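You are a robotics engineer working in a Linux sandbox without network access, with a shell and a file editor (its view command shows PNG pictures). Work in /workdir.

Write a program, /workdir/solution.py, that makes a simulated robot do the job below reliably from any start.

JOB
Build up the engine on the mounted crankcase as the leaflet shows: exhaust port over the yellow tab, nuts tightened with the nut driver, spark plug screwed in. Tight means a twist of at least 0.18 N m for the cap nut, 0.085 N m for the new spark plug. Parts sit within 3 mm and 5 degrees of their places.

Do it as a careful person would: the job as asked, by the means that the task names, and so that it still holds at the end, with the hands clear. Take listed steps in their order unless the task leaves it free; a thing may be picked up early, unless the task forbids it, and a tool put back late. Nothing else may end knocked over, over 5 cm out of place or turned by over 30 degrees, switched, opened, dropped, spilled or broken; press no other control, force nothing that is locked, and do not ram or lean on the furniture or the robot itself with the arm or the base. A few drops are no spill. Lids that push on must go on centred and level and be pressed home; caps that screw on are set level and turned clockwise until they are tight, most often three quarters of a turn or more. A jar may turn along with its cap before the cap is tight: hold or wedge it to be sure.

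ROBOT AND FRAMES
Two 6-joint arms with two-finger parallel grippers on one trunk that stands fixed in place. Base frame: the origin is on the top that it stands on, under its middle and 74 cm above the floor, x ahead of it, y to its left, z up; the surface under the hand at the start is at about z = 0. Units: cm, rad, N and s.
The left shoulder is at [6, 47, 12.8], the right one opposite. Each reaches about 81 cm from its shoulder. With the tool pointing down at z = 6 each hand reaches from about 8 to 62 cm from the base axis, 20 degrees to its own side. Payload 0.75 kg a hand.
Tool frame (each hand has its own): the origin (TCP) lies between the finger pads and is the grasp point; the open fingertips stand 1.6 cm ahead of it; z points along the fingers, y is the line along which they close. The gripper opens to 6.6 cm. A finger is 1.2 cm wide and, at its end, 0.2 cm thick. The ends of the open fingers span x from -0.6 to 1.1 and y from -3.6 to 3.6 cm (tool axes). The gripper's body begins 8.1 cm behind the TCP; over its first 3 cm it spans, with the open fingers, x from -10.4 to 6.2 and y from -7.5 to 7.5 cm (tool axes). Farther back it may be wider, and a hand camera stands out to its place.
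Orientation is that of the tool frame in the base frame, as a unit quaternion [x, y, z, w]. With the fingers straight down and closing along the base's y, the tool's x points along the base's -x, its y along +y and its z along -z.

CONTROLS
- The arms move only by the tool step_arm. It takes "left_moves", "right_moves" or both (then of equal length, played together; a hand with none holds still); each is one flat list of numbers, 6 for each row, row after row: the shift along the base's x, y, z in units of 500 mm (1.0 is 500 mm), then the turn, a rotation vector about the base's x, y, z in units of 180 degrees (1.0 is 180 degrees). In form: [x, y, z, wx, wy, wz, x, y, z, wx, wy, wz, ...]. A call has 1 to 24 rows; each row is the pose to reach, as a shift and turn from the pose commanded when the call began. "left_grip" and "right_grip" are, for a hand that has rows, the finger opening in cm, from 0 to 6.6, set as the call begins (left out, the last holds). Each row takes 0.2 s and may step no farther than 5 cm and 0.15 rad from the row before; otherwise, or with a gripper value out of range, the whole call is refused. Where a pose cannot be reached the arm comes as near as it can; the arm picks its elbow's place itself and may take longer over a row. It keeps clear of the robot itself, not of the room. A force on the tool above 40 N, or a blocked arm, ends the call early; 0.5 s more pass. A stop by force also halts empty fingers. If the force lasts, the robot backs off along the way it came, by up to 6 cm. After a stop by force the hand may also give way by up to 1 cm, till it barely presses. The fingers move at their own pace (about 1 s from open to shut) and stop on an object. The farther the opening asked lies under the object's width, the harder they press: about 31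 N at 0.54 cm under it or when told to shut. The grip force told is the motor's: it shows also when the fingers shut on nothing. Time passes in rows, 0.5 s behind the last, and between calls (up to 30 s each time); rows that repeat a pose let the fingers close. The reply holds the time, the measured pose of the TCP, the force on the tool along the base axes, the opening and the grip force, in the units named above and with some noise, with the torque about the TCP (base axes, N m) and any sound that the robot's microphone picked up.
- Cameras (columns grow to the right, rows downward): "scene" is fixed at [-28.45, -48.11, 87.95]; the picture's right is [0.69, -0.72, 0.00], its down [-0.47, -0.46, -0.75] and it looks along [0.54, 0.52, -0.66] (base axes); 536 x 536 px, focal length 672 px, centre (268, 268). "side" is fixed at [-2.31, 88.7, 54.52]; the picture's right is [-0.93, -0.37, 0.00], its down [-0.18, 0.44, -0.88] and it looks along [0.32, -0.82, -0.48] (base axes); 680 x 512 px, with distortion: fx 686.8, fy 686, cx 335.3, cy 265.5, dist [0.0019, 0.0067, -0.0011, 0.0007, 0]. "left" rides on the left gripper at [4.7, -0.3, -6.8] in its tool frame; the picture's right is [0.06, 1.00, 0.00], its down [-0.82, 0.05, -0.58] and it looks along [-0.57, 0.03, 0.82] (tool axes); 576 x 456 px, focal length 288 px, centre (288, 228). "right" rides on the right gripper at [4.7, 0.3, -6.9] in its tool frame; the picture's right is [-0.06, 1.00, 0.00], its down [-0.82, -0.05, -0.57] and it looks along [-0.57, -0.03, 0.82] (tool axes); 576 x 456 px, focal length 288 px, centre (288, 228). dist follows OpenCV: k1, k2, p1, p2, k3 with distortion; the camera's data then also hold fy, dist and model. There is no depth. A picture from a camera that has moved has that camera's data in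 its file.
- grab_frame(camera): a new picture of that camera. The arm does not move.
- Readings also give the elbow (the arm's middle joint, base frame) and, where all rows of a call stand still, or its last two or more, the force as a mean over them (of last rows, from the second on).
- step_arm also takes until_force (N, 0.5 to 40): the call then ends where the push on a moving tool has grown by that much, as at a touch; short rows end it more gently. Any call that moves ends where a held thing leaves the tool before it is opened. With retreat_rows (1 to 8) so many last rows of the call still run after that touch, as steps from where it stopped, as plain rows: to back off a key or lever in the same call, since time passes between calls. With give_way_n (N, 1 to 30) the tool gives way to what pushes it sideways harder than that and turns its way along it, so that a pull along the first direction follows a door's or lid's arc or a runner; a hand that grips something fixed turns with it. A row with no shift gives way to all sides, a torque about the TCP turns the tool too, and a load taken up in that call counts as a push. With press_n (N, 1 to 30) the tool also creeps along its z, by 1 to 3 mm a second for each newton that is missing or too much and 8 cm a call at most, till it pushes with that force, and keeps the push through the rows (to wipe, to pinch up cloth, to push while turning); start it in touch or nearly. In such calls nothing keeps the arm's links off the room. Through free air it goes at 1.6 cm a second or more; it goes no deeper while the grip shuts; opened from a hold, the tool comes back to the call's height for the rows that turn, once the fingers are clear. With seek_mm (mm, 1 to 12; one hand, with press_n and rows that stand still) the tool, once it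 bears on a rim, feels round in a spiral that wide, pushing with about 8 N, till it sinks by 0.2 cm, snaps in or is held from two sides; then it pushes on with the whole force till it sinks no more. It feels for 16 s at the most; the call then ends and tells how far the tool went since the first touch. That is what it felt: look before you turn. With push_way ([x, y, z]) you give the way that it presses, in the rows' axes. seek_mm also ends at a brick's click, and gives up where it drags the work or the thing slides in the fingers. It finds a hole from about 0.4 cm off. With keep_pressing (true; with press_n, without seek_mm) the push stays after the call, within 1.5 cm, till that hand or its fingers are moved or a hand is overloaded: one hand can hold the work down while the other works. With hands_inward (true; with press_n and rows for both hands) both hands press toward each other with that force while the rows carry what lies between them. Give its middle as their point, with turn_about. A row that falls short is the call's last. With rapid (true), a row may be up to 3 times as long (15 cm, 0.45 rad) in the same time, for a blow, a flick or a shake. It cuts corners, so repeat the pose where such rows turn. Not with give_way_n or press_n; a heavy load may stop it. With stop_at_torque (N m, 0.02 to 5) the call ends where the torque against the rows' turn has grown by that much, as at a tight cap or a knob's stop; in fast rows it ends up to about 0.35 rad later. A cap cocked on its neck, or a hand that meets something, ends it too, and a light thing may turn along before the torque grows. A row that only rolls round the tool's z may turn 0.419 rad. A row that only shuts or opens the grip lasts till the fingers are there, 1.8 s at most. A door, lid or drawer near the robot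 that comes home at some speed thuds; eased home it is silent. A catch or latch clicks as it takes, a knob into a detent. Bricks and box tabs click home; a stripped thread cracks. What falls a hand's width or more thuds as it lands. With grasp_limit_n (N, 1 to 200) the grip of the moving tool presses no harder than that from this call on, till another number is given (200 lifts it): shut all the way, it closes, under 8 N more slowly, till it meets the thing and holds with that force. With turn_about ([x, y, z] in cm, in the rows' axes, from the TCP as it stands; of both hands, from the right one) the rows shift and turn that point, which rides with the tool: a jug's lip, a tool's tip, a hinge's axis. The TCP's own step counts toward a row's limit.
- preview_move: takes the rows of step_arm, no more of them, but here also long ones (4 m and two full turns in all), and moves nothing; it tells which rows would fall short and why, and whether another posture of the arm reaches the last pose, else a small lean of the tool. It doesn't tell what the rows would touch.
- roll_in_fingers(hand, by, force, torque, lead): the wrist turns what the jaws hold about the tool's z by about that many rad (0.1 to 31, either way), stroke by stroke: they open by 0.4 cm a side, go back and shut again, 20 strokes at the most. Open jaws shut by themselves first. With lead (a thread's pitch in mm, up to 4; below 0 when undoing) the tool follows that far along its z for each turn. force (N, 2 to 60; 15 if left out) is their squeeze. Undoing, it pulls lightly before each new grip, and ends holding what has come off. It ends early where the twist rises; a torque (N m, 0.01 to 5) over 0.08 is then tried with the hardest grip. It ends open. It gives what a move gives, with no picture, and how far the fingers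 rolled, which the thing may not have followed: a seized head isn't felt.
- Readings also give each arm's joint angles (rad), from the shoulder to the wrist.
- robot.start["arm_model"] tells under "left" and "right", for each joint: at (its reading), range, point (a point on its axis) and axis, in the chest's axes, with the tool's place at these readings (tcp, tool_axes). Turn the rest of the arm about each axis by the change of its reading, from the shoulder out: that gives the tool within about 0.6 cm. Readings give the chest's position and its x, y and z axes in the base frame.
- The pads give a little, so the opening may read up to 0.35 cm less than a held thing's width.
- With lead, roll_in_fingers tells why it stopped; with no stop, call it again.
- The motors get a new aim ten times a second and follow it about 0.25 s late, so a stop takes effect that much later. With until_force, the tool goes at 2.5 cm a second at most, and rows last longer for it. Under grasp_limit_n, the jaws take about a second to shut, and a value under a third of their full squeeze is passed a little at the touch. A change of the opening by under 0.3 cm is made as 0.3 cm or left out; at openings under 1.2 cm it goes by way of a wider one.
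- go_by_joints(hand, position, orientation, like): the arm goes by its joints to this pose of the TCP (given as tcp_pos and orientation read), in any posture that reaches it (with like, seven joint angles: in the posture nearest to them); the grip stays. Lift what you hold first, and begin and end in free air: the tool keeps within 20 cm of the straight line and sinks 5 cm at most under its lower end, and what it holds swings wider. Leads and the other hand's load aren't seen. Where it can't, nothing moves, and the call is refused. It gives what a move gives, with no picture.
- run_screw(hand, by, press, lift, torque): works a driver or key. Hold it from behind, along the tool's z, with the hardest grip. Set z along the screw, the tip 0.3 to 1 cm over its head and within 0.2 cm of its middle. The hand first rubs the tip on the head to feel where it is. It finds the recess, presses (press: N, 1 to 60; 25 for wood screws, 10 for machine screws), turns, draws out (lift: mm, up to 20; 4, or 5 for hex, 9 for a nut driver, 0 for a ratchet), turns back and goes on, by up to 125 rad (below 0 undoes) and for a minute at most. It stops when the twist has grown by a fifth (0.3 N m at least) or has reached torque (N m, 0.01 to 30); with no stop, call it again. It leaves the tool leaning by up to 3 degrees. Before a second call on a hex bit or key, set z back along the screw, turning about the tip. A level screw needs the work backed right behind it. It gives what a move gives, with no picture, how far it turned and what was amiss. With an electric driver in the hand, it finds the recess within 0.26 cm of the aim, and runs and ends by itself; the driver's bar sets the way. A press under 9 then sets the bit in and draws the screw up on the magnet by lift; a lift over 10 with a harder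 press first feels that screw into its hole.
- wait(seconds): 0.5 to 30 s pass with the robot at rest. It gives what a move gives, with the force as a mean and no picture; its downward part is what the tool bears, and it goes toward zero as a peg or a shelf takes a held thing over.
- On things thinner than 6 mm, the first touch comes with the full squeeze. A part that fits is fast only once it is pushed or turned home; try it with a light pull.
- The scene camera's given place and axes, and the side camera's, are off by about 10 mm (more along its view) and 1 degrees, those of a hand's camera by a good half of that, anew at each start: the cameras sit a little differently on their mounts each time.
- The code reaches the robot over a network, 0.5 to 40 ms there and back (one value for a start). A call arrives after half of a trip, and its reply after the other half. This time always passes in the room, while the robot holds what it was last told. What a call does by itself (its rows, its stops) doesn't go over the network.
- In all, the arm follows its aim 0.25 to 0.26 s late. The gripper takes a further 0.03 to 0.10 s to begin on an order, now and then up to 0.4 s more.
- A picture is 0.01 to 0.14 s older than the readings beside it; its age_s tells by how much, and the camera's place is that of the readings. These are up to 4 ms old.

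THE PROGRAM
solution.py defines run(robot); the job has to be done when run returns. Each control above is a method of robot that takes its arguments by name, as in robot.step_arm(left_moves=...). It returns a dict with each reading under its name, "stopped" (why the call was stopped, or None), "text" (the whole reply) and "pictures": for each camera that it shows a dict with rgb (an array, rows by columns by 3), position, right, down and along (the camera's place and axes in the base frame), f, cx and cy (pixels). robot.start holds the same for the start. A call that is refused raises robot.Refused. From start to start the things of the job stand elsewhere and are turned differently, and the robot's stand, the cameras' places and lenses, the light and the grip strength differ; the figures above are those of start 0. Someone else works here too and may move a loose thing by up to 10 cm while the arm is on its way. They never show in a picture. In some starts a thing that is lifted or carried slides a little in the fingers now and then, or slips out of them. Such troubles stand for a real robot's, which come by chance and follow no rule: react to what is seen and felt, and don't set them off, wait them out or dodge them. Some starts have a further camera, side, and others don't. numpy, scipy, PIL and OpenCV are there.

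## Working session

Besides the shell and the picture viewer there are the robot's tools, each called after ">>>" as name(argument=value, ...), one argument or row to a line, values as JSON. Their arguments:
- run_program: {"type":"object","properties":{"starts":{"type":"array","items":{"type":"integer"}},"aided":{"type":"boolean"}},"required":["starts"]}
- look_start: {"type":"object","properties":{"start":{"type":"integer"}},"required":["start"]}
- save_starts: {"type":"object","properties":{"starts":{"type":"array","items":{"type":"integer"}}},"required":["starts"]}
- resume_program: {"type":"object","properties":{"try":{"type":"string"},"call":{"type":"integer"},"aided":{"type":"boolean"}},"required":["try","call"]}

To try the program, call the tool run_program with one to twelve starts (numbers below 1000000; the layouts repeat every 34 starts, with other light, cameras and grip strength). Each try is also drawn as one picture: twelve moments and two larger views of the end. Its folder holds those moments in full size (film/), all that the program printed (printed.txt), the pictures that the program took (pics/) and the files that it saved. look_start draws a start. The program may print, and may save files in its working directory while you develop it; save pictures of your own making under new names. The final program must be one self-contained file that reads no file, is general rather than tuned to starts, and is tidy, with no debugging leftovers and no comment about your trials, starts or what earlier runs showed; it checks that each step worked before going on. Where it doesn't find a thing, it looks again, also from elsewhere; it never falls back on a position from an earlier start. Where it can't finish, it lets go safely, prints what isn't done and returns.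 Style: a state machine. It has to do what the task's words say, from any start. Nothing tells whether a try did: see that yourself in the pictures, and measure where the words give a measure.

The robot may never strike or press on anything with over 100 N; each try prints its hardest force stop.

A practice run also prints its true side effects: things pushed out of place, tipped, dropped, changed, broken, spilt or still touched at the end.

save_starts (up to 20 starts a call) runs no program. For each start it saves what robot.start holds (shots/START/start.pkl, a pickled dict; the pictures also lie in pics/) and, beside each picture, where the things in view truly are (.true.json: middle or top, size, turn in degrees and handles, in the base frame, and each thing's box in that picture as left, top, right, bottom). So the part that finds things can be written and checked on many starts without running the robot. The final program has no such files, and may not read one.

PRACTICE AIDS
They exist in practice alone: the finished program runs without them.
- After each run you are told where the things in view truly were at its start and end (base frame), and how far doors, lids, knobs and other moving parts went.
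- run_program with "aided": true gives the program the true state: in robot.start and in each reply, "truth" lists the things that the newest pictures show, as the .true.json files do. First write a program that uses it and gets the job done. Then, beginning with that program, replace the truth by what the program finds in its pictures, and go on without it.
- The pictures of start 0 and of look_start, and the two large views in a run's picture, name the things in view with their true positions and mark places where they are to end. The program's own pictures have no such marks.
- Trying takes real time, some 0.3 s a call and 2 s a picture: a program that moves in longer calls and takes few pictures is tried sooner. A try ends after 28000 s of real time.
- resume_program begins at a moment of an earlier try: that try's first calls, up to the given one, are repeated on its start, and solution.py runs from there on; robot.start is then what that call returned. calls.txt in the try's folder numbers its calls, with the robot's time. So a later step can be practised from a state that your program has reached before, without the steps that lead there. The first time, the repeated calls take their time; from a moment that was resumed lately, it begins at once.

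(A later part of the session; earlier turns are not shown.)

```bash
cd /workdir; cat src/l_hands.py src/m_job.py
```

```text
# ----------------------------------------------------------------------------- handling things

STUD_END = Shape(turned((0.345, NUT_SEAT - STUD_TOP), (0.335, 0)), gap=0.08)
SIXTH = np.pi / 3


class Hands(Lookout):
    """Takes things, puts them in their places, and screws them home."""

    def planner(self, thing):
        return Planner(self.scene, self.arms, thing)

    def hover_over(self, arm, thing, tool, opening):
        """Brings the open hand over a thing, and measures the thing from there."""
        self.travel(arm, over(arm, tool, self.scene.rise_over(thing, tool) + HOVER), opening)
        if not self.confirm(thing, [arm.look()], tilt=0.02):
            raise Trouble("the %s is not where it was" % thing.name)

    def reach_round(self, arm, thing, tool):
        """Lowers the open fingers round a thing."""
        rise = self.scene.rise_over(thing, tool)
        heights = [rise + HOVER, rise + 0.5] + [rise / 2] * int(1.4 < rise < 5) + [0]
        for start, end in zip(heights, heights[1:]):
            *via, pose = shaft(arm, tool, start, end)
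            arm.lower(pose, TIP, thing.grip.slack / 6 if end else 0.12, via)

    def withdraw(self, arm, thing, tool):
        """Raises the open fingers from round a thing."""
        *via, pose = shaft(arm, tool, 0, self.scene.rise_over(thing, tool) + HOVER, 0.8)
        if arm.glide(pose, 1.2, via):
            raise Trouble("the %s hand met something on its way up" % arm.side)

    def take(self, thing, arm, grasp):
        self.hover_over(arm, thing, thing.pose @ grasp.tool, thing.opening(grasp))
        tool, lift = thing.pose @ grasp.tool, self.scene.lift_for(thing)
        self.reach_round(arm, thing, tool)
        arm.set_grip(0, thing.grip.squeeze)
        trace("gripped", arm.width, grasp.width, arm.tool.to(tool)[:3])
        if not -0.4 < arm.width - grasp.width < 0.15:
            arm.set_grip(thing.opening(grasp))
            self.withdraw(arm, thing, tool)
            raise Trouble("the fingers did not close on the %s as they should" % thing.name)
        self.hold = Hold(arm, thing)
        if arm.glide(arm.tool.raised(lift), 0.7):
            raise Trouble("the %s did not come up" % thing.name)
        self.check_hold()

    def still_holds(self):
        return self.hold is not None and abs(self.hold.arm.width - self.hold.width) < 0.35

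    def check_hold(self):
        """Measures how the held thing lies in the fingers. Returns the view."""
        hold, thing = self.hold, self.hold.thing
        if not self.still_holds():
            raise Trouble("the %s slipped out of the fingers" % thing.name)
        view, pads = hold.arm.look(), hold.pose(thing.grip.height * Z)
        guesses = [hold.pose.moved(shift * hold.axes[:, 0]) for shift in (0, 0.2, -0.2)]
        guesses += [hold.pose @ upright(0 * Z, SIXTH / 2)] * thing.small
        guesses += [Pose(pads, turn(angle * DEG * Y)) @ Pose(-pads) @ hold.pose for angle in (8, -8, 16, -16, 24, -24, 32, -32, 40, -40)]
        reaches, best = (6, 4, 2.5, 2) if thing.small else (16, 12, 8, 6, 4, 2.5, 2), None
        for guess in guesses:
            fit = fit_outline([view], thing.shape, view.tool @ guess, thing.grip.play, reaches, view.tool.R @ hold.axes)
            if best is None or fit.share * fit.count > 1.15 * best.share * best.count:
                best = fit
        change = hold.pose.to(view.tool.inv() @ best.pose)
        trace("in hand", change[:3], change[3:] / DEG, best.share, best.count, hold.arm.width)
        if best.share > 0.3:
            hold.pose = view.tool.inv() @ best.pose
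        return view

    def sight(self, place, seat, view):
        """Where a seat is for the hand that took the view."""
        scene = self.scene
        if place.base is None:
            return seat
        if place.base is scene.stand:
            before = scene.stand.pose
            if not self.confirm(scene.stand, [view], 0.5):
                raise Trouble("the driver's stand is not where it was")
            return scene.stand.pose @ before.inv() @ seat
        error = self.engine_error[view.arm.side]
        if seat.p[2] > NUT_SEAT - 0.3:
            fit = fit_outline([view], scene.head.shape, error @ scene.head.pose, vec(0.15, 0.15, 0.1, 0.003, 0.003, 0.02), (6, 4, 2.5, 2))
            trace("head", (error @ scene.head.pose).to(fit.pose)[:3], (error @ scene.head.pose).to(fit.pose)[5] / DEG, fit.share, fit.count)
            if fit.share > 0.35 and fit.count > 40:
                error = fit.pose @ scene.head.pose.inv()
        seat = error @ seat
        if self.hold.thing in scene.nuts:
            end = upright(seat.p + (STUD_TOP - place.poses[0].p[2]) * Z)
            fit = fit_outline([view], STUD_END, end, vec(0.06, 0.06, 0.01, 0, 0, 0), (3, 2, 2))
            trace("stud", end.to(fit.pose)[:3], fit.share, fit.count)
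            seat = seat.moved(end.to(fit.pose)[:3] * (fit.share > 0.5))
        return seat

    def put(self, place):
        """Carries the held thing to a place, sets it in and lets go."""
        hold, arm, thing = self.hold, self.hold.arm, self.hold.thing
        cost, planned = self.planner(thing).best_seat(arm, hold.grasp, place)
        if cost == np.inf:
            raise Trouble("the %s can't be put in its place as it is held" % thing.name)
        self.travel(arm, (planned @ hold.grasp.tool).raised(place.depth + HOVER))
        for attempt in range(4):
            seat = self.sight(place, planned, self.check_hold())
            tool = seat @ hold.grasp.tool
            for height in (1.0, 0.45):
                arm.lower(tool.raised(place.depth + height), hold.pose.p, 0.05 if place.depth else 0.2)
            if self.enter(place, seat, seek=attempt > 1):
                break
            if arm.glide(tool.raised(place.depth + HOVER), 0.5):
                raise Trouble("the %s did not come up again" % thing.name)
        else:
            raise Trouble("the %s does not go into its place" % thing.name)
        if not place.twist:
            self.slide_home(place, seat)
        tool, thing.pose = arm.tool, hold.where if place.twist else planned
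        arm.set_grip(thing.opening(hold.grasp), 200)
        trace("released", seat.to(hold.where)[:3], tool.to(arm.tool)[:3])
        self.hold = None
        self.withdraw(arm, thing, tool)
        return arm

    def enter(self, place, seat, seek):
        """Feels the held thing into the mouth of its place. Returns whether it is in."""
        hold, arm = self.hold, self.hold.arm
        if not place.depth:
            return True
        height = max(place.depth - 0.65, -0.3)
        tool = (seat @ hold.grasp.tool).raised(height)
        stopped = arm.glide(tool, 0.3, rest=1)
        trace("probe", seat.to(hold.where)[:3], "asked", height, arm.force)
        if seek and not stopped and hold.where.p[2] > seat.p[2] + place.depth - 0.25:
            arm.press(7, seek_mm=4)
            tool = tool.moved(arm.tool.to(tool)[:3] * (-1, -1, 0))
            trace("sought", seat.to(hold.where)[:3])
        if stopped or (place.twist and arm.twist(tool, tool(hold.pose.p), place.twist, 0.1, height + 0.3, rest=1)):
            raise Trouble("the hand was stopped at the place of the %s" % hold.thing.name)
        trace("entered", seat.to(hold.where)[:3], seat.to(hold.where)[3:] / DEG, arm.force)
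        if hold.thing.small:
            return self.resists_pull()
        self.check_hold()
        return hold.where.p[2] < seat.p[2] + (0.5 if place.twist else place.depth - 0.3)

    def resists_pull(self):
        """Tries with a light pull whether a thread has caught."""
        arm, low = self.hold.arm, self.hold.arm.tool
        arm.glide(low.raised(0.8), 0.4, rest=1)
        rise = arm.tool.p[2] - low.p[2]
        trace("pulled", rise, arm.force, arm.width)
        if rise < 0.4:
            arm.glide(low, 0.4)
        return rise < 0.4 and self.still_holds()

    def slide_home(self, place, seat):
        """Guides the held thing down to its seat, and presses where it sticks."""
        hold, arm = self.hold, self.hold.arm
        tool = seat @ hold.grasp.tool
        last = max(seat.p[2] - tool(finger_points(0))[:, 2].min(), 0) if hold.thing in self.scene.gaskets else -0.15
        for height in [*np.arange(place.depth - 1.8, last + 0.5, -1.3), last]:
            if arm.glide(tool.raised(height), 0.5):
                raise Trouble("the %s was stopped on its way home" % hold.thing.name)
            if hold.where.p[2] > seat.p[2] + height + 0.3:
                arm.glide(tool.raised(height), 0.5, insist=True, rest=1)
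            if hold.where.p[2] > seat.p[2] + height + 0.45 and place.depth:
                arm.press(8, seek_mm=3)
                trace("pressed", seat.to(hold.where)[:3])
            if hold.where.p[2] > seat.p[2] + height + 0.45:
                raise Trouble("the %s sticks on its way home" % hold.thing.name)
            arm.settle(tool.raised(height), hold.pose.p, 0.1 if hold.thing in self.scene.gaskets else 0.25, tries=2)

    def screw(self, thing, seat, torque):
        """Turns the plug, or the driver that stands on a nut, stroke by stroke till it has reached its seat and the torque."""
        arm, first, span, grasp = self.planner(thing).strokes(seat)
        opening = thing.opening(grasp)

        def hand(angle):
            return about(centre, -angle) @ Pose(centre - seat.p) @ first

        def progress(pose):
            """How far a pose is turned clockwise from the beginning of a stroke."""
            return wrap((first @ grasp.tool.inv()).yaw - pose.yaw - span / 2) + span / 2

        centre = self.engine_error[arm.side](seat.p)
        rise = self.scene.rise_over(thing, first) + HOVER
        at = gate = min(np.linspace(0, span, 13), key=lambda angle: 0.1 * angle + max(
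            strain(arm, pose) + 3 * pose.R[2, 2] for pose in shaft(arm, hand(angle), 0, rise, 2.5)))
        self.hover_over(arm, thing, hand(at), opening)
        trace("standing", (thing.pose.p - centre), thing.pose.tilt / DEG, arm.side, span / DEG, np.arccos(-first.R[2, 2]) / DEG)
        self.reach_round(arm, thing, hand(at))
        begin, stroke = progress(thing.pose) % SIXTH, span // SIXTH * SIXTH
        step = 0.4 if first.R[2, 2] < -0.99 else 0.22
        turned = 0.0
        while turned < 10 * 2 * np.pi:
            if arm.twist(hand(at), centre, begin - at, step, grip=opening, wait=2):
                raise Trouble("the hand was stopped on its way back")
            trace("back", hand(begin).to(arm.tool)[:3], hand(begin).to(arm.tool)[3:] / DEG)
            stopped = arm.twist(hand(begin), centre, span - begin, step, grip=0, wait=3, grasp_limit_n=12, stop_at_torque=0.6 * torque)
            at = progress(arm.tool @ grasp.tool.inv())
            turned += at - begin
            trace("stroke", turned / DEG, hand(at).to(arm.tool)[:3], hand(at).to(arm.tool)[3:] / DEG, arm.width, arm.torque, arm.force)
            if abs(arm.width - grasp.width) > 0.5:
                raise Trouble("the fingers lost the %s" % thing.name)
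            if stopped:
                arm.set_grip(opening)
                arm.anchor()
                begin = at - SIXTH * (at > span - 25 * DEG and at > SIXTH)
                arm.twist(hand(at), centre, begin - at - 1e-3, 0.14)
                arm.lower(hand(begin), TIP, 0.08)
                arm.set_grip(0, 200)
                base = arm.torque
                for k in range(12):
                    at = begin + 2.5 * DEG * (k + 1)
                    arm.twist(hand(at - 2.5 * DEG), centre, 2.5 * DEG, rest=1)
                    trace("tighten", k, "lag", (at - progress(arm.tool @ grasp.tool.inv())) / DEG, "M", arm.torque, base, arm.width, hand(at).to(arm.tool)[:3], arm.force)
                    if arm.torque > OVER * torque:
                        break
                else:
                    begin = at % SIXTH
                    continue
                at = progress(arm.tool @ grasp.tool.inv())
                arm.glide(hand(at - 1.5 * DEG))
                arm.set_grip(opening)
                thing.pose = upright(seat.p, (arm.tool @ grasp.tool.inv()).yaw)
                arm.twist(hand(at), centre, gate - at + 1e-3, step)
                self.withdraw(arm, thing, hand(gate))
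                return arm
            begin = span - stroke
        raise Trouble("the %s does not get tight" % thing.name)


OVER = 1.7


# ----------------------------------------------------------------------------- the job

# A step puts a thing in a place. With a torque it is then screwed down, by so much travel, till it is that tight.
Step = collections.namedtuple("Step", "words thing place torque travel", defaults=(0.0, 0.0))
LEAD_IN, NUT_TORQUE, PLUG_TORQUE, TRIES = 0.25, 0.18, 0.085, 7


def leaflet_steps(scene):
    steps = []
    for part, height, count in ((scene.gaskets[0], DECK, 4), (scene.barrel, BARREL_SEAT, 1),
                                (scene.gaskets[1], HEAD_SEAT - GASKET, 4), (scene.head, HEAD_SEAT, 4)):
        steps.append(Step("fit the " + part.name, part, Place(scene.crankcase, seats_round(height * Z, count), STUD_TOP - height)))
    for nut, stud in zip(scene.nuts, STUDS):
        place = Place(scene.crankcase, seats_round(np.r_[stud, STUD_TOP - LEAD_IN], 24), LEAD_IN + 0.05, 45 * DEG)
        steps.append(Step("start " + nut.name, nut, place))
    for nut in scene.nuts:
        place = Place(nut, seats_round(0 * Z, 6), NUT, 60 * DEG)
        steps.append(Step("tighten " + nut.name, scene.driver, place, NUT_TORQUE, STUD_TOP - LEAD_IN - NUT_SEAT))
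    steps.append(Step("put the driver back", scene.driver, Place(scene.stand, seats_round(STAND_FLOOR * Z, 6), STAND_TOP - STAND_FLOOR)))
    place = Place(scene.head, seats_round((HEAD - LEAD_IN) * Z, 24), LEAD_IN + 0.05, 45 * DEG)
    return steps + [Step("screw in the spark plug", scene.plug, place, PLUG_TORQUE, PLUG_THREAD - LEAD_IN)]


class Job:
    """The state machine: each state is a method that returns the next state."""

    def __init__(self, robot):
        self.hands, self.refused = Hands(robot), robot.Refused
        self.scene = self.hands.scene
        self.steps = leaflet_steps(self.scene)
        self.target, self.failures, self.tight = None, 0, False

    @property
    def step(self):
        return self.steps[0]

    def run(self, state):
        while state:
            trace("==", state.__name__, self.steps and self.step.words)
            try:
                state = state()
            except (Trouble, self.refused) as trouble:
                print("Trouble: %s." % trouble)
                trace("TROUBLE", trouble)
                self.failures += 1
                state = self.recover if self.failures < TRIES else self.give_up if self.failures < TRIES + 2 else self.report

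    def survey(self):
        self.hands.survey()
        self.hands.measure_crankcase()
        return self.find

    def find(self):
        thing = self.step.thing
        return self.decide if thing.pose is not None and self.hands.inspect(thing) else self.search

    def search(self):
        self.hands.search(self.step.thing)
        return self.decide

    def decide(self):
        """The thing has just been seen: is it in its place, and tight?"""
        thing, place = self.step.thing, self.step.place
        seat = min(place.seats(), key=lambda seat: norm(seat.to(thing.pose)[3:]))
        miss = seat.to(thing.pose)
        trace("off seat", miss[:3], miss[3:] / DEG)
        if norm(miss[:2]) > 0.6 or not -0.5 - self.step.travel < miss[2] < 0.45 or thing.pose.tilt > 7 * DEG \
                or (not place.twist and thing is not self.scene.driver and abs(miss[5]) > 8 * DEG):
            return self.take
        if self.step.torque and not self.tight:
            return self.screw
        thing.pose = upright(seat.p - self.step.travel * Z, thing.pose.yaw if thing.turns == 6 else seat.yaw)
        if thing is self.scene.driver and self.step.torque:
            place.base.pose = thing.pose
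        return self.advance

    def advance(self):
        done = self.steps.pop(0)
        print("Done: %s." % done.words)
        self.failures, self.tight = 0, False
        if not self.steps:
            return self.finish
        return self.decide if self.step.thing is done.thing else self.find

    def take(self):
        thing, place = self.step.thing, self.step.place
        planner, lift = self.hands.planner(thing), self.scene.lift_for(thing)
        plan, self.target = planner.transfer(thing.pose, place, lift), place
        if plan is None:
            self.failures += 1
            plan = planner.relay(thing.pose, place, lift) if self.failures < TRIES else None
            if plan is None:
                raise Trouble("no hand can take the %s as it lies" % thing.name)
            self.target = Place(None, [plan.seat])
        trace("plan", plan.arm.side, plan.cost, plan.grasp.width, plan.grasp.cost, "tilts", *(np.arccos(-(p @ plan.grasp.tool).R[2, 2]) / DEG for p in (thing.pose, plan.seat)), self.target is place)
        self.hands.take(thing, plan.arm, plan.grasp)
        return self.put

    def put(self):
        arm = self.hands.put(self.target)
        return self.check(arm) if self.target is self.step.place else self.find

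    def check(self, arm):
        return self.decide if self.hands.confirm(self.step.thing, [arm.look()], 0.2, 0.3, 0.03) else self.find

    def screw(self):
        step = self.step
        arm = self.hands.screw(step.thing, step.place.seats()[0].raised(-step.travel), step.torque)
        self.tight = True
        return self.check(arm)

    def recover(self):
        hands = self.hands
        for arm in hands.arms:
            arm.anchor()
        if not hands.engine_error:
            return self.survey
        if hands.still_holds():
            hands.check_hold()
            return self.put if self.failures % 2 else self.set_down
        if hands.hold:
            hands.hold.thing.pose, hands.hold = upright(hands.hold.where.p * (1, 1, 0)), None
            return self.search
        return self.find

    def set_down(self):
        """Puts the held thing on the table, to take it anew."""
        hold = self.hands.hold
        planner = self.hands.planner(hold.thing)
        for place in map(planner.stop_at, planner.free_places(hold.where.p)):
            if planner.best_seat(hold.arm, hold.grasp, place)[0] < np.inf:
                self.target = place
                return self.put
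        raise Trouble("there is no place to set down the %s" % hold.thing.name)

    def give_up(self):
        for arm in self.hands.arms:
            arm.anchor()
        if self.hands.still_holds():
            self.set_down()
            self.hands.put(self.target)
        return self.finish

    def finish(self):
        for arm in self.hands.arms:
            self.hands.park(arm)
        return self.report

    def report(self):
        print("Not done: %s." % "; ".join(step.words for step in self.steps) if self.steps else "The engine is built.")


def run(robot):
    job = Job(robot)
    job.run(job.survey)
```

```bash
cd /workdir; cat src/f_things.py src/c_view.py
```

```text
# ----------------------------------------------------------------------------- the things of the job
# Each thing's frame has its origin in the middle of its underside and z along its axis.

PLATE_TOP, DECK, PISTON_TOP, STUD_TOP = 0.8, 9.8, 12.5, 17.6
GASKET, BARREL, HEAD_PLATE, HEAD, NUT, PLUG, PLUG_THREAD, DRIVER = 0.15, 5.4, 1.22, 2.62, 1.45, 5.68, 1.09, 13.8
REST_TOP, STAND_FLOOR, STAND_TOP = 1.5, 1.6, 4.0
BARREL_SEAT = DECK + GASKET
HEAD_SEAT = BARREL_SEAT + BARREL + GASKET
NUT_SEAT = HEAD_SEAT + HEAD_PLATE
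STUDS = 2.15 * np.array([(-1, -1), (1, 1), (-1, 1), (1, -1)])
# Weights on the logarithms of red, green and blue that bring out a colour.
YELLOW, GREEN, BROWN, TEAL, BRIGHT = vec(1, 1, -2), vec(-1.5, 2, -0.5), vec(2, -1.2, -0.8), vec(-2, 1, 1), vec(0.3, 0.3, 0.3)

Box = collections.namedtuple("Box", "pose low high")
Grip = collections.namedtuple("Grip", "height depths widths slack squeeze play")
Grasp = collections.namedtuple("Grasp", "tool width cost")
# How far a thing may lie off in the fingers: along the pads, across them and upward, then turned about these.
LOOSE_PLAY, SNUG_PLAY = vec(0.3, 0.1, 0.2, 0.02, 0.1, 0.03), vec(0.2, 0.03, 0.03, 0.005, 0.03, 0.01)


def box(half_x, half_y, bottom, top, centre=(0, 0)):
    return Box(Pose((*centre, 0)), (-half_x, -half_y, bottom), (half_x, half_y, top))


def flange(half, z, bore):
    return [square(half, half, z, 0.6), ring(bore, z)] + [ring(0.435, z, centre=stud) for stud in STUDS]


def lying(radius, roll=0.0):
    """The resting pose of a thing on its side."""
    return Pose(radius * Z, turn(np.pi / 2 * X) @ turn(roll * Z))


def upside_down(height):
    return Pose(height * Z, turn(np.pi * X))


class Thing:
    """Something on the table, and where it is.

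    shape is its outline and boxes its bulk; the first box has a flat top if it is a support. turns is how often the
    outline repeats round the axis, rests are the ways it can lie, and tints are (point, colour) marks that tell it
    from its like or tell its sides apart.
    """

    def __init__(self, name, shape, boxes, turns=1, rests=(Pose(),), tints=(), grip=None):
        self.name, self.shape, self.boxes, self.turns = name, shape, boxes, turns
        self.rests, self.tints, self.grip = rests, tints, grip
        self.pose = None
        self.points = np.concatenate([pose(box_points(low, high)) for pose, low, high in boxes])
        self.centre = (self.points.min(0) + self.points.max(0)) / 2 * Z
        self.radius = norm(self.points - self.centre).max()
        self.small = bool(self.radius < 3.5)

    def bulk(self):
        return [] if self.pose is None else [Box(self.pose @ pose, low, high) for pose, low, high in self.boxes]

    def opening(self, grasp):
        return min(OPEN, grasp.width + self.grip.slack)

    def grasps(self):
        """Tool poses in the thing's frame. The fingers close across its axis, or on a small thing's ends."""
        height, depths, widths = self.grip[:3]
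        count = self.turns * len(widths)
        for k, (shallow, depth) in itertools.product(range(count), enumerate(depths)):
            yaw, kind = k * 2 * np.pi / count, k % len(widths)
            for pitch in range(-165, 181, 15):
                yield Grasp(hand_at(height * Z, yaw, pitch * DEG) @ Pose(depth * Z), widths[kind], 0.4 * shallow + 0.3 * kind)
            if self.centre[2] < 1 and self.small:
                for lean in (-np.pi / 2, np.pi / 2):
                    yield Grasp(hand_at(self.centre, yaw, 0, lean) @ Pose(depth * Z), 2 * self.centre[2], 1 + 0.4 * shallow)


def make_crankcase():
    """Its yellow tab is on the -x side."""
    body = [box(3.5, 2.4, 0, 8.2), box(4, 1.8, 2.2, 8.2), box(3, 3, 6, DECK), box(0.8, 1.5, 7.9, 9.1, (-3.8, 0)),
            box(1.6, 1.8, 2.8, 8, (0, -4.2)), box(2.6, 0.7, 3.5, 7.3, (0, -5.3)), box(0.9, 8.1, 4.5, 6.3),
            box(4.1, 1.7, 2.9, 7.9, (0, 4.6)), box(3.1, 1.7, 1.3, 9.5, (0, 4.6))]
    shape = Shape([rod for stud in STUDS for rod in turned((0.345, DECK), (0.335, STUD_TOP), centre=stud)],
                  [square(3, 3, DECK, 0.6), ring(2.0, PISTON_TOP), square(5.75, 7, PLATE_TOP)],
                  [block(pose(low) + 0.2, pose(high) - 0.2) for pose, low, high in body]
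                  + turned((1.95, DECK), (1.95, PISTON_TOP)), 0.28)
    boxes = [box(5.75, 7, 0, PLATE_TOP), *body, box(2, 2, DECK, PISTON_TOP), *(box(0.35, 0.35, DECK, STUD_TOP, at) for at in STUDS),
             *(box(0.55, 0.55, 0, 1.25, at) for at in itertools.product((-4.8, 4.8), (-6, 6)))]
    return Thing("crankcase", shape, boxes, 2, tints=[((-4.1, y, 9.05), YELLOW / 2) for y in (-1, 1)])


def make_board(name, half_x, half_y, top):
    return Thing(name, Shape([block((-half_x, -half_y, 0), (half_x, half_y, top))], gap=0.35), [box(half_x, half_y, 0, top)],
                 4 if half_x == half_y else 2, tints=[((0, half_y - 0.6, top), BROWN)])


def make_leaflet():
    """A card that rises from the -y edge of its foot and leans back toward +y."""
    slope = Pose((0, -9.65, 0), turn(-33 * DEG * X))
    return Thing("leaflet", Shape(marks=[square(21, 9.65, 0.15)], gap=0.6), [Box(slope, (-21, 0, 0), (21, 11, 32))], 2,
                 tints=[((x, y, 0), sign * BRIGHT / 2) for x in (-19, 0, 19) for y, sign in ((-9, 1), (-11, -1))])


def make_gasket(name, bore, colour):
    tints = [((x, y, GASKET), colour / 4) for x, y in 2.55 * np.array([(1, 0), (0, 1), (-1, 0), (0, -1)])]
    return Thing(name, Shape(marks=flange(2.95, GASKET, bore), gap=0.2), [box(2.95, 2.95, 0, GASKET)], 4, tints=tints,
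                 grip=Grip(GASKET / 2, (0.52,), (5.9,), 0.7, 14, LOOSE_PLAY))


def make_barrel():
    """Its exhaust port is on the -x side."""
    shape = Shape(marks=flange(3.0, BARREL, 2.04), mute=[block((-2.85, -2.85, 0), (2.85, 2.85, BARREL))], gap=0.2)
    return Thing("barrel", shape, [box(3, 3, 0, BARREL), box(0.6, 1.4, 0.5, 3, (-3.6, 0))], 4,
                 tints=[((-3.75, y, 2.6), BROWN / 2) for y in (-0.6, 0.6)], grip=Grip(4.1, (0.8,), (6.0,), 0.6, 200, LOOSE_PLAY))


def make_head():
    fins = []
    for k, y in itertools.product(range(4), (-0.72, 0, 0.72)):
        low, high = block((1.0, y - 0.07, HEAD_PLATE - 0.1), (2.95, y + 0.07, HEAD - 0.05))
        high[high[:, 0] > 2, 2] -= 0.35
        fins.append([upright((0, 0, 0), k * np.pi / 2)(rim) for rim in (low, high)])
    shape = Shape([(square(3, 3, 0, 0.62), square(3, 3, HEAD_PLATE, 0.62))] + turned((1.3, HEAD_PLATE - 0.1), (1.3, HEAD)),
                  [ring(0.74, HEAD)] + flange(3, HEAD_PLATE, 1)[2:], fins, 0.2)
    boxes = [box(3, 3, 0, HEAD_PLATE), box(3, 0.8, 0, HEAD - 0.1), box(0.8, 3, 0, HEAD - 0.1), box(0.95, 0.95, 0, HEAD)]
    return Thing("head", shape, boxes, 4, grip=Grip(1.1, (0.5,), (6.0,), 0.6, 200, LOOSE_PLAY))


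def make_nut(number):
    shape = Shape(turned((0.645, 0), (0.645, 1.15), corners=6) + turned((0.53, 1.15), (0.4, 1.42)), [ring(0.38, 0, 6)], gap=0.08)
    return Thing("cap nut %d" % number, shape, [box(0.7, 0.65, 0, NUT)], 6, (Pose(), lying(0.65), upside_down(NUT)),
                 grip=Grip(0.7, (0.3, 0.15, 0.0), (1.3, 1.5), 0.9, 200, SNUG_PLAY))


def make_plug():
    shape = Shape(turned((0.65, 0), (0.65, PLUG_THREAD)) + turned((0.93, PLUG_THREAD), (0.93, 1.3))
                  + turned((0.95, 1.3), (0.95, 2.38), corners=6) + turned((0.64, 2.38), (0.55, 4.9))
                  + turned((0.27, 4.9), (0.27, PLUG)), gap=0.12)
    return Thing("spark plug", shape, [box(0.65, 0.65, 0, PLUG), box(1, 0.95, PLUG_THREAD, 2.38)], 6, (lying(0.95),),
                 [((0, 0, 3.5), BRIGHT), ((0, 0, 0.6), -BRIGHT)], Grip(1.9, (0.45, 0.25), (1.9, 2.2), 1.4, 200, SNUG_PLAY * 2))


def make_driver():
    shape = Shape(turned((0.95, 0), (0.95, 2.4), (0.39, 2.85), (0.39, 6))
                  + turned((0.7, 6), (1.29, 6.7), (1.29, 13.3), (1.04, DRIVER), corners=6), gap=0.2)
    return Thing("nut driver", shape, [box(0.9, 0.9, 0, 6), box(1.4, 1.3, 6, DRIVER)], 6,
                 tints=[((0, 0, z), TEAL / 2) for z in (8, 12)], grip=Grip(8.0, (1.0,), (2.58,), 2.2, 200, LOOSE_PLAY))


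# ----------------------------------------------------------------------------- pictures

FOCAL, CENTRE, COLUMNS, ROWS = 288.0, vec(287.5, 227.5), 576, 456
LENS = np.array([[FOCAL, 0, CENTRE[0]], [0, FOCAL, CENTRE[1]], [0, 0, 1]])
PIXELS = np.stack(np.meshgrid(np.arange(COLUMNS), np.arange(ROWS)), -1).astype(np.float32)
TIP_Z = 1.6
TIP = vec(0.35, 0, TIP_Z)


def hand_at(point, yaw, pitch=0.0, lean=0.0):
    """The tool pose that has the middle of the fingertips at a point."""
    R = pointing_down(yaw, pitch, lean)
    return Pose(point - R @ TIP, R)


def pivot(angle):
    """A turn about the line between the fingertips, in the tool's frame."""
    return Pose(TIP, turn(angle * Y)) @ Pose(-TIP)


def camera_pose(picture):
    u, _, vt = np.linalg.svd(np.array([picture["right"], picture["down"], picture["along"]], float).T)
    return Pose(picture["position"], u @ vt)


def project(camera, points):
    local = camera.local(points)
    return FOCAL * local[..., :2] / np.maximum(local[..., 2:], 0.5) + CENTRE


def sample(image, pixels):
    """The image's values at pixel places (rows by columns by 2)."""
    pixels = np.asarray(pixels, np.float32)
    return cv2.remap(image, pixels[..., 0], pixels[..., 1], cv2.INTER_LINEAR, borderMode=cv2.BORDER_REPLICATE)


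def finger_edges(width, side):
    """Start and end of a finger's three outer edges as its camera sees them (tool frame)."""
    inner, outer = side * width / 2, side * (width / 2 + 0.11)
    top, low = vec(0.854, inner, TIP_Z), vec(-0.161, inner, TIP_Z)
    back = vec(0.854, outer, TIP_Z)
    along_back, along_low = vec(0.191, side * 0.467, -1), vec(-0.36, side * 0.1, -1)
    return [(back + 0.15 * along_back, back + 3.0 * along_back),
            (low + 0.2 * (top - low), top + 0.15 * (low - top)),
            (low + 4.5 * along_low, low + 0.2 * along_low)]


class View:
    """A picture of a hand camera, with the arm's posture when it was taken."""

    def __init__(self, arm, picture):
        self.arm, self.width = arm, arm.width
        self.rgb = np.ascontiguousarray(picture["rgb"], np.uint8)
        self.read, self.given = arm.read.moved(-arm.bias), camera_pose(picture)
        self.place()

    def place(self, margin=5):
        """Takes the camera's pose and the fingers' outline from the arm's calibration."""
        self.q = self.arm.ideal_joints(self.given @ self.arm.mount.inv())
        self.tool, self.camera = self.arm.tool_at(self.q), self.arm.camera_at(self.q)
        hidden = np.zeros((ROWS, COLUMNS), np.uint8)
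        for side in (-1, 1):
            (back, far_back), _, (far_low, low) = (project(self.arm.camera_on_tool(), np.array(edge))
                                                   for edge in finger_edges(self.width, side))
            knuckle = far_back + 0.15 * (far_back - back)
            outline = [back - 0.06 * (far_back - back), knuckle, knuckle + (side * 200, -12), knuckle + (side * 900, 200),
                       low + 4 * (far_low - low), low - 0.05 * (far_low - low)]
            cv2.fillPoly(hidden, [np.round(outline).astype(np.int32)], 1)
        self.free = 1 - cv2.dilate(hidden, np.ones((2 * margin + 1,) * 2, np.uint8))
        self.free[[0, 1, -2, -1]] = self.free[:, [0, 1, -2, -1]] = 0

    def project(self, points):
        return project(self.camera, points)

    def shows(self, pixels):
        column, row = np.moveaxis(np.clip(np.round(pixels), 0, (COLUMNS - 1, ROWS - 1)).astype(int), -1, 0)
        return self.free[row, column] > 0

    def rays(self, pixels):
        return unit(np.concatenate([(pixels - CENTRE) / FOCAL, np.ones_like(pixels[..., :1])], -1) @ self.camera.R.T)

    def weight(self):
        """How well each pixel shows the table: steeply from above is best."""
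        steep = np.maximum(-self.rays(PIXELS[4::8, 4::8])[..., 2] - 0.45, 0).astype(np.float32) / 0.55
        return cv2.resize(steep, (COLUMNS, ROWS)) * self.free

    def colours(self, points):
        """The logarithms of the colours at points."""
        return np.log(sample(self.rgb, self.project(points)[None])[0] + 12.0)

    def paint(self, image, points, value):
        """Fills what the hull of some points covers."""
        points = points[self.camera.local(points)[:, 2] > 1]
        if len(points) > 2:
            cv2.fillConvexPoly(image, cv2.convexHull(self.project(points).round().astype(np.int32)), value)


def find_edges(image, pixels, normals, reach, polarity=0):
    """How far along each normal the best edge lies, and its contrast. Polarity 1 asks for dark to light."""
    steps = np.arange(-reach - 1.5, reach + 1.6, 0.5)
    along = normals[:, ::-1] * (1, -1)
    profile = sum(sample(image, (pixels + k * along)[:, None] + steps[:, None] * normals[:, None]).astype(np.float32)
                  for k in (-1, 0, 1)) / 3
    rise = profile[:, 4:] - profile[:, :-4]
    contrast = np.maximum(polarity * rise.mean(-1), 0) if polarity else np.sqrt((rise ** 2).mean(-1))
    left, middle, right = contrast[:, :-2], contrast[:, 1:-1], contrast[:, 2:]
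    steps = steps[3:-3]
    score = np.where((middle >= left) & (middle > right), np.sqrt(middle) * np.exp(-0.5 * (steps / reach) ** 2), 0)
    pick = np.arange(len(pixels)), score.argmax(1)
    bend = np.minimum(left[pick] - 2 * middle[pick] + right[pick], -1e-3)
    return steps[pick[1]] + np.clip(0.25 * (left[pick] - right[pick]) / bend, -0.3, 0.3), middle[pick] * (score[pick] > 0)


def image_normals(camera, points, tangents):
    pixels = project(camera, points)
    along = unit(project(camera, points + 0.05 * tangents) - pixels)
    return pixels, along[:, ::-1] * (1, -1)


def pixel_gradient(camera, points):
    """How the pixel of each point moves with the point (n by 2 by 3)."""
    local = camera.local(points)
    depth = np.maximum(local[:, 2], 0.5)[:, None]
    return FOCAL / depth[..., None] * (camera.R.T[:2] - (local[:, :2] / depth)[..., None] * camera.R[:, 2])
```

```bash
cd /workdir; cat src/e_outline.py src/g_find.py build.py; cat dev/y1.py dev/harness.py dev/lg.sh dev/ed.py; cat solution.py
```

```text
# ----------------------------------------------------------------------------- shapes and their outlines

Fit = collections.namedtuple("Fit", "pose share count")


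def ring(radius, z, corners=24, centre=(0, 0)):
    """A regular polygon whose sides touch a circle; one side faces +y."""
    angles = np.pi / 2 + (np.arange(corners) + 0.5) * 2 * np.pi / corners
    return np.c_[centre + radius / np.cos(np.pi / corners) * np.c_[np.cos(angles), np.sin(angles)], np.full(corners, z)]


def square(half_x, half_y, z, rounding=0.0):
    if not rounding:
        return ring(1, z, 4) * (half_x, half_y, 1)
    points = ring(rounding, z)
    return points + np.sign(points) * (half_x - rounding, half_y - rounding, 0)


def block(low, high):
    """A box as a solid."""
    middle, half = np.add(low, high) / 2, np.subtract(high, low) / 2
    return [middle + square(half[0], half[1], z) for z in (-half[2], half[2])]


def turned(*profile, corners=24, centre=(0, 0)):
    """The solids between successive (radius, height) pairs."""
    rings = [ring(radius, z, corners, centre) for radius, z in profile]
    return list(zip(rings, rings[1:]))


class Shape:
    """Convex solids, each between a lower and an upper ring of corners, and flat rings drawn on them as marks.

    Mute solids hide what lies behind them, but their own edges are not looked for.
    """

    def __init__(self, solids=(), marks=(), mute=(), gap=0.15):
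        edges, self.planes = [], []
        for k, (low, high) in enumerate([*solids, *mute]):
            ahead = np.roll(low, -1, 0), np.roll(high, -1, 0)
            sides = unit(np.cross(ahead[0] - low, high - low))
            caps = [sign * unit(np.cross(rim, after).sum(0)) for sign, rim, after in zip((-1, 1), (low, high), ahead)]
            normals = np.r_[sides, caps]
            self.planes.append((normals, (normals * np.r_[low, low[:1], high[:1]]).sum(1)))
            if k < len(solids):
                edges += zip(low, high, np.roll(sides, 1, 0), sides)
                for rim, after, cap in zip((low, high), ahead, caps):
                    edges += zip(rim, after, sides, itertools.repeat(cap))
        for mark in marks:
            edges += zip(mark, np.roll(mark, -1, 0), itertools.repeat(Z), itertools.repeat(-Z))
        samples, run = [], 0.0
        for start, end, one, other in edges:
            length = norm(end - start)
            samples += [(start + (end - start) * along / length, unit(end - start), one, other)
                        for along in np.arange((gap / 2 - run) % gap, length, gap)]
            run += length
        self.samples = np.array(samples).reshape(-1, 4, 3)

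    def hides(self, points, eye):
        hidden = np.zeros(len(points), bool)
        for normals, offsets in self.planes:
            depth, rate = offsets - 0.02 - points @ normals.T, (eye - points) @ normals.T + 1e-9
            cut = depth / rate
            hidden |= np.where(rate < 0, cut, 0).max(1) < np.where(rate > 0, cut, 1).min(1)
        return hidden

    def outline(self, eye):
        """The points and tangents of the edges that show from an eye (in the shape's own frame)."""
        points, tangents, one, other = self.samples.transpose(1, 0, 2)
        facing = [((eye - points) * normals).sum(1) > 0 for normals in (one, other)]
        shown = np.flatnonzero(np.where((one * other).sum(1) < 0.9, facing[0] | facing[1], facing[0] != facing[1]))
        shown = shown[~self.hides(points[shown], eye)]
        return points[shown], tangents[shown]


def match_outline(view, shape, pose, reach):
    """The outline's visible points with their normals in the picture, and the edges found along these."""
    points, tangents = shape.outline(pose.local(view.camera.p))
    points = pose(points)
    pixels, normals = image_normals(view.camera, points, tangents @ pose.R.T)
    shown = view.shows(pixels) & view.shows(pixels + min(reach, 3) * normals) & view.shows(pixels - min(reach, 3) * normals)
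    if not shown.any():
        return points[:0], normals[:0], np.zeros(0), np.zeros(0)
    return (points[shown], normals[shown], *find_edges(view.rgb, pixels[shown], normals[shown], reach))


def fit_outline(views, shape, pose, spread, reaches=(6, 4, 2.5, 2), axes=np.eye(3)):
    """Moves a thing's pose till its outline lies on the edges in the views.

    spread is how far the pose may be off: shifts along and turns about the given axes. Returns the pose, the share
    of the visible outline that the pictures bear out, and the number of such points.
    """
    frame = np.kron(np.eye(2), axes)
    first, stiffness = pose, frame / np.maximum(spread, 1e-4) ** 2 @ frame.T
    for reach in reaches:
        rates, offsets, strong = [], [], []
        for view in views:
            points, normals, found, contrast = match_outline(view, shape, pose, reach)
            moves = np.einsum("ni,nij->nj", normals, pixel_gradient(view.camera, points))
            rates.append(np.c_[moves, np.cross(points - pose.p, moves)])
            offsets.append(found)
            strong.append(np.clip((contrast - 4) / 12, 0, 1))
        rates, offsets, strong = map(np.concatenate, (rates, offsets, strong))
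        if len(offsets) < 12:
            return Fit(first, 0.0, 0.0)
        change, drift = np.zeros(6), first.to(pose)
        for scale in (reach, reach / 2, reach / 3, reach / 4):
            weight = strong / (1 + ((offsets - rates @ change) / scale) ** 2) ** 2 / max(scale, 1) ** 2
            change = np.linalg.solve(rates.T * weight @ rates + stiffness, rates.T * weight @ offsets - stiffness @ drift)
        pose = pose.moved(change[:3], change[3:])
    borne = strong * (abs(offsets - rates @ change) < 1.2)
    return Fit(pose, float(borne.mean()), float(borne.sum()))


# ----------------------------------------------------------------------------- finding things

TABLE = vec(-8, -62), vec(72, 56)


class Chart:
    """A part of the table from above, as the views show it at a height."""

    def __init__(self, views, low, high, cell):
        self.views, self.low, self.cell, self.known = views, np.array(low, float), cell, {}
        self.size = tuple(int(n) for n in (high - self.low) / cell)

    def around(self, point, radius):
        return Chart(self.views, point[:2] - radius, point[:2] + radius, self.cell)

    def place(self, column, row):
        return self.low + self.cell * vec(column, row)

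    def warp(self, view, image, z):
        plane = np.array([[self.cell, 0, self.low[0]], [0, self.cell, self.low[1]], [0, 0, z]]) - np.outer(view.camera.p, Z)
        return cv2.warpPerspective(image, LENS @ view.camera.R.T @ plane, self.size, flags=cv2.WARP_INVERSE_MAP | cv2.INTER_LINEAR)

    def edges(self, z):
        """The edges on which the views agree, each as the cosine and sine of twice its normal's angle."""
        if z not in self.known:
            total, weights = np.zeros((2, *self.size[::-1]), np.float32), 0.25
            for view in self.views:
                weight = self.warp(view, view.weight(), z)
                if weight.any():
                    image = self.warp(view, np.sqrt(view.rgb, dtype=np.float32), z)
                    gx, gy = cv2.Sobel(image, -1, 1, 0), cv2.Sobel(image, -1, 0, 1)
                    xx, yy, xy = (cv2.transform(a * b, np.ones((1, 3))) for a, b in ((gx, gx), (gy, gy), (gx, gy)))
                    total += np.array([xx - yy, 2 * xy]) * (weight / (xx + yy + 30))
                    weights = weights + weight
            self.known[z] = total / weights
        return self.known[z]

    def search(self, shape, rest, period, count=6):
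        """The poses that best explain the edges, for a shape that rests as given but is shifted and turned."""
        points, tangents = shape.outline(rest.local(300 * Z))
        level = abs(tangents @ rest.R[2]) < 0.35
        points, tangents = rest(points[level]), tangents[level] @ rest.R.T
        radius = norm(points[:, :2]).max()
        coarse = max(1, int(radius ** 0.7 / 11 / self.cell + 0.5))
        cell, half = self.cell * coarse, int(radius / self.cell / coarse) + 2
        levels = np.round(points[:, 2] / cell / 3) * cell * 3
        layers = [(levels == z, [cv2.blur(layer, (coarse + 1 | 1,) * 2)[::coarse, ::coarse] for layer in self.edges(round(z, 2))])
                  for z in np.unique(levels) if (levels == z).mean() > 0.04]
        yaws = np.linspace(0, period, int(period * radius / cell / 1.8) + 2)[:-1]
        best, best_yaw = -1, 0
        for yaw in yaws:
            spots = np.round((points @ turn(yaw * Z).T)[:, 1::-1] / cell).astype(int) + half
            angles, score = 2 * (np.arctan2(tangents[:, 1], tangents[:, 0]) + yaw), 0
            for chosen, layer in layers:
                for image, part in zip(layer, (-np.cos(angles), -np.sin(angles))):
                    kernel = np.zeros((2 * half + 1,) * 2, np.float32)
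                    np.add.at(kernel, tuple(spots[chosen].T), part[chosen] / len(points))
                    score = score + cv2.filter2D(image, -1, kernel, borderType=cv2.BORDER_CONSTANT)
            best, best_yaw = np.maximum(best, score), np.where(score > best, yaw, best_yaw)
        return [(best[row, column], upright(np.r_[self.place(column * coarse, row * coarse), 0], best_yaw[row, column]) @ rest)
                for row, column in peaks(best, 0.4 * radius / cell, count)]


def smooth(image, sigma):
    return cv2.GaussianBlur(image, (0, 0), sigma)


def peaks(score, apart, count):
    """Rows and columns of the highest local maxima."""
    rows, columns = np.nonzero((score == ndimage.maximum_filter(score, 2 * int(apart) + 3)) & (score > 0))
    order = np.argsort(-score[rows, columns])[:count]
    return list(zip(rows[order], columns[order]))
import glob,sys
def source(): return ''.join(open(f).read() for f in sorted(glob.glob('/workdir/src/[a-z]_*.py')))
if __name__=='__main__':
    open('/workdir/dev/eng.py','w').write(source())
    if 'final' in sys.argv: open('/workdir/solution.py','w').write(source())
"""the whole job under the harness"""
from harness import *
import glob
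KEY={'base gasket':'base gasket','barrel':'barrel','head gasket':'head gasket','head':'cylinder head','spark plug':'plug','nut driver':'teal'}
def hook(E,job,rob):
    look=E.Arm.look
    def l(s):
        v=look(s)
        if job.steps and job.hands.engine_error:
            th=job.step.thing; key=KEY.get(th.name,'cap nut'); h=job.hands.hold; p=h.where if h else th.pose
            T=[t for t in getattr(rob,'last_truth',[]) if key in t['name']]
            if p is not None and T:
                t=min(T,key=lambda t:E.norm(np.array(t['centre'])-p(th.centre)))
                rob.trace('   truth',t['centre'],t['foot_top_z'],'yaw',t['yaw'],'tilt',t.get('tilt'),'mine',p(th.centre))
            else: rob.trace('   look')
        return v
    E.Arm.look=l
    adv=E.Job.advance; find=E.Job.find
    def advance(s):
        nxt=adv(s); snap(s,rob,'%d'%(14-len(s.steps)),nxt.__name__); return nxt
    E.Job.advance=advance
    sv=E.Job.survey
    def survey(s):
        nxt=sv(s); pickle.dump(strip(s,rob),open('views.pkl','wb')) if False else None; s.hands.views=[]; snap(s,rob,'0','find'); return nxt
    E.Job.survey=survey
def snap(job,rob,name,state):
    for a in job.hands.arms: a.robot=None
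    r,job.refused=job.refused,None
    try: pickle.dump((job,rob.n,state),open(f'snap_{name}.pkl','wb'))
    finally:
        job.refused=r
        for a in job.hands.arms: a.robot=rob
    rob.trace('SNAP',name,'call',rob.n,'real %.0f'%(time.time()-rob.t0))
def start(robot,resume=None):
    E=load_module()
    if resume:
        job,n,state=pickle.load(open(resume,'rb')); rob=Proxy(robot,n); job.refused=robot.Refused
        for a in job.hands.arms: a.robot=rob
        fresh=E.Scene()
        for a,b in zip(job.scene.things,fresh.things):
            pose=a.pose; a.__dict__.update(b.__dict__); a.pose=pose
        job.steps=E.leaflet_steps(job.scene)[-len(job.steps):]
    else:
        rob=Proxy(robot); job=E.Job(rob); state='survey'
    E.trace=rob.trace; record_moves(E); hook(E,job,rob)
    return E,job,rob,state
def limits(E,job,rob,minutes,tries=4):
    E.TRIES=tries; gu=E.Job.give_up; fn=E.Job.find
    def give_up(s):
        nxt=gu(s)
        if len(s.steps)>1 and len(s.steps)<=10: s.steps=s.steps[-1:]; s.failures=0; s.tight=False; return s.find
        return nxt
    E.Job.give_up=give_up
    tr=E.trace
    def trace(*a):
        tr(*a)
        if a[0]=='==' and time.time()-rob.t0>60*minutes: raise TimeUp()
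    E.trace=trace
class TimeUp(Exception): pass
def run(robot):
    E,job,rob,state=start(robot); limits(E,job,rob,60)
    try: job.run(getattr(job,state))
    except TimeUp: rob.trace('TIME UP')
    except Exception: rob.trace(traceback.format_exc()); raise
"""development harness: call counting, tracing, snapshots"""
import sys,os,pickle,time,importlib.util,traceback,json,gzip
import numpy as np
np.set_printoptions(suppress=True,linewidth=200,precision=2)
sys.path[:0]=['/workdir','/workdir/dev']
class Proxy:
    def __init__(s,robot,n=0): s._r=robot; s.start=robot.start; s.Refused=robot.Refused; s.n=n; s.truth={}; s.t=robot.start.get('time',0); s.f=open('log.txt','w'); s.note(robot.start); s.t0=time.time()
    def note(s,o):
        s.t=o.get('time',s.t)
        if o.get('truth'): s.last_truth=o['truth']
    def __getattr__(s,name):
        fn=getattr(s._r,name)
        def call(**a):
            s.n+=1; o=fn(**a); s.note(o)
            if name not in('step_arm','grab_frame','go_by_joints') or o.get('stopped') or 'press_n' in a:
                extra=[l for l in o['text'].split('\n') if not l.startswith(('left','right','chest','time'))]
                s.trace('  >',name,{k:v for k,v in a.items() if 'moves' not in k},'|',o.get('stopped'),'|',' '.join(extra)[:400])
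            elif 'sound' in o['text']: s.trace('  > sound',[l for l in o['text'].split('\n') if 'sound' in l])
            return o
        return call
    def trace(s,*a):
        print('[%d %.0fs]'%(s.n,s.t),*[round(float(x),3) if isinstance(x,(float,np.floating)) else x for x in a],file=s.f,flush=True)
def load_module():
    import build,types
    m=types.ModuleType('eng'); sys.modules['eng']=m; src=build.source(); open('eng_used.py','w').write(src); exec(compile(src,os.path.abspath('eng_used.py'),'exec'),m.__dict__); return m
def snapshot(job,rob,name):
    for a in job.arms: a.robot=None
    try: pickle.dump((job,rob.n),open(f'snap_{name}.pkl','wb'))
    finally:
        for a in job.arms: a.robot=rob
    rob.trace('SNAP',name,'call',rob.n,'real %.0f'%(time.time()-rob.t0))
def restore(robot,path):
    job,n=pickle.load(open(path,'rb')); rob=Proxy(robot,n)
    for a in job.arms: a.robot=rob
    return job,rob
def start_number(): return int(os.getcwd().split('start')[-1].split('_')[0].split('/')[0])
def true_things(n):
    import glob
    T={}
    for f in glob.glob(f'/workdir/shots/{n%34}/pics/*.true.json'):
        for t in json.load(open(f))['things']: T[t['name'],tuple(t['centre'])]=t
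    return list(T.values())

def record_moves(E):
    """log each play for the friction model"""
    play=E.Arm.play; f=open('moves.pkl','wb')
    def p(s,aims,grip=None,**o):
        q0=s.q.copy(); a0=s.ideal_joints(s.aim); r=play(s,aims,grip,**o)
        pickle.dump(dict(side=s.side,n=s.robot.n,q0=q0,a0=a0,aims=np.array([s.ideal_joints(a) for a in aims]),q=s.q.copy(),stop=r,opt=o,grip=grip,width=s.width,force=s.force,moment=s.reply[s.side+'_moment']),f); f.flush(); return r
    E.Arm.play=p
#!/bin/bash
# lg.sh RUN START FROM TO
awk -v a=$3 -v b=$4 '{n=substr($1,2)+0; if(n>=a&&n<=b) print}' /workdir/runs/$1_start$2/log.txt | grep -v "${5:- miss \| back \[}" | cut -c1-${W:-180}
def sub(path,a,b):
    path='/workdir/src/'+path
    s=open(path).read(); assert s.count(a)==1,(path,s.count(a),a); open(path,'w').write(s.replace(a,b))
import sys; sys.path.insert(0,"/workdir/dev")
from y1 import run
```

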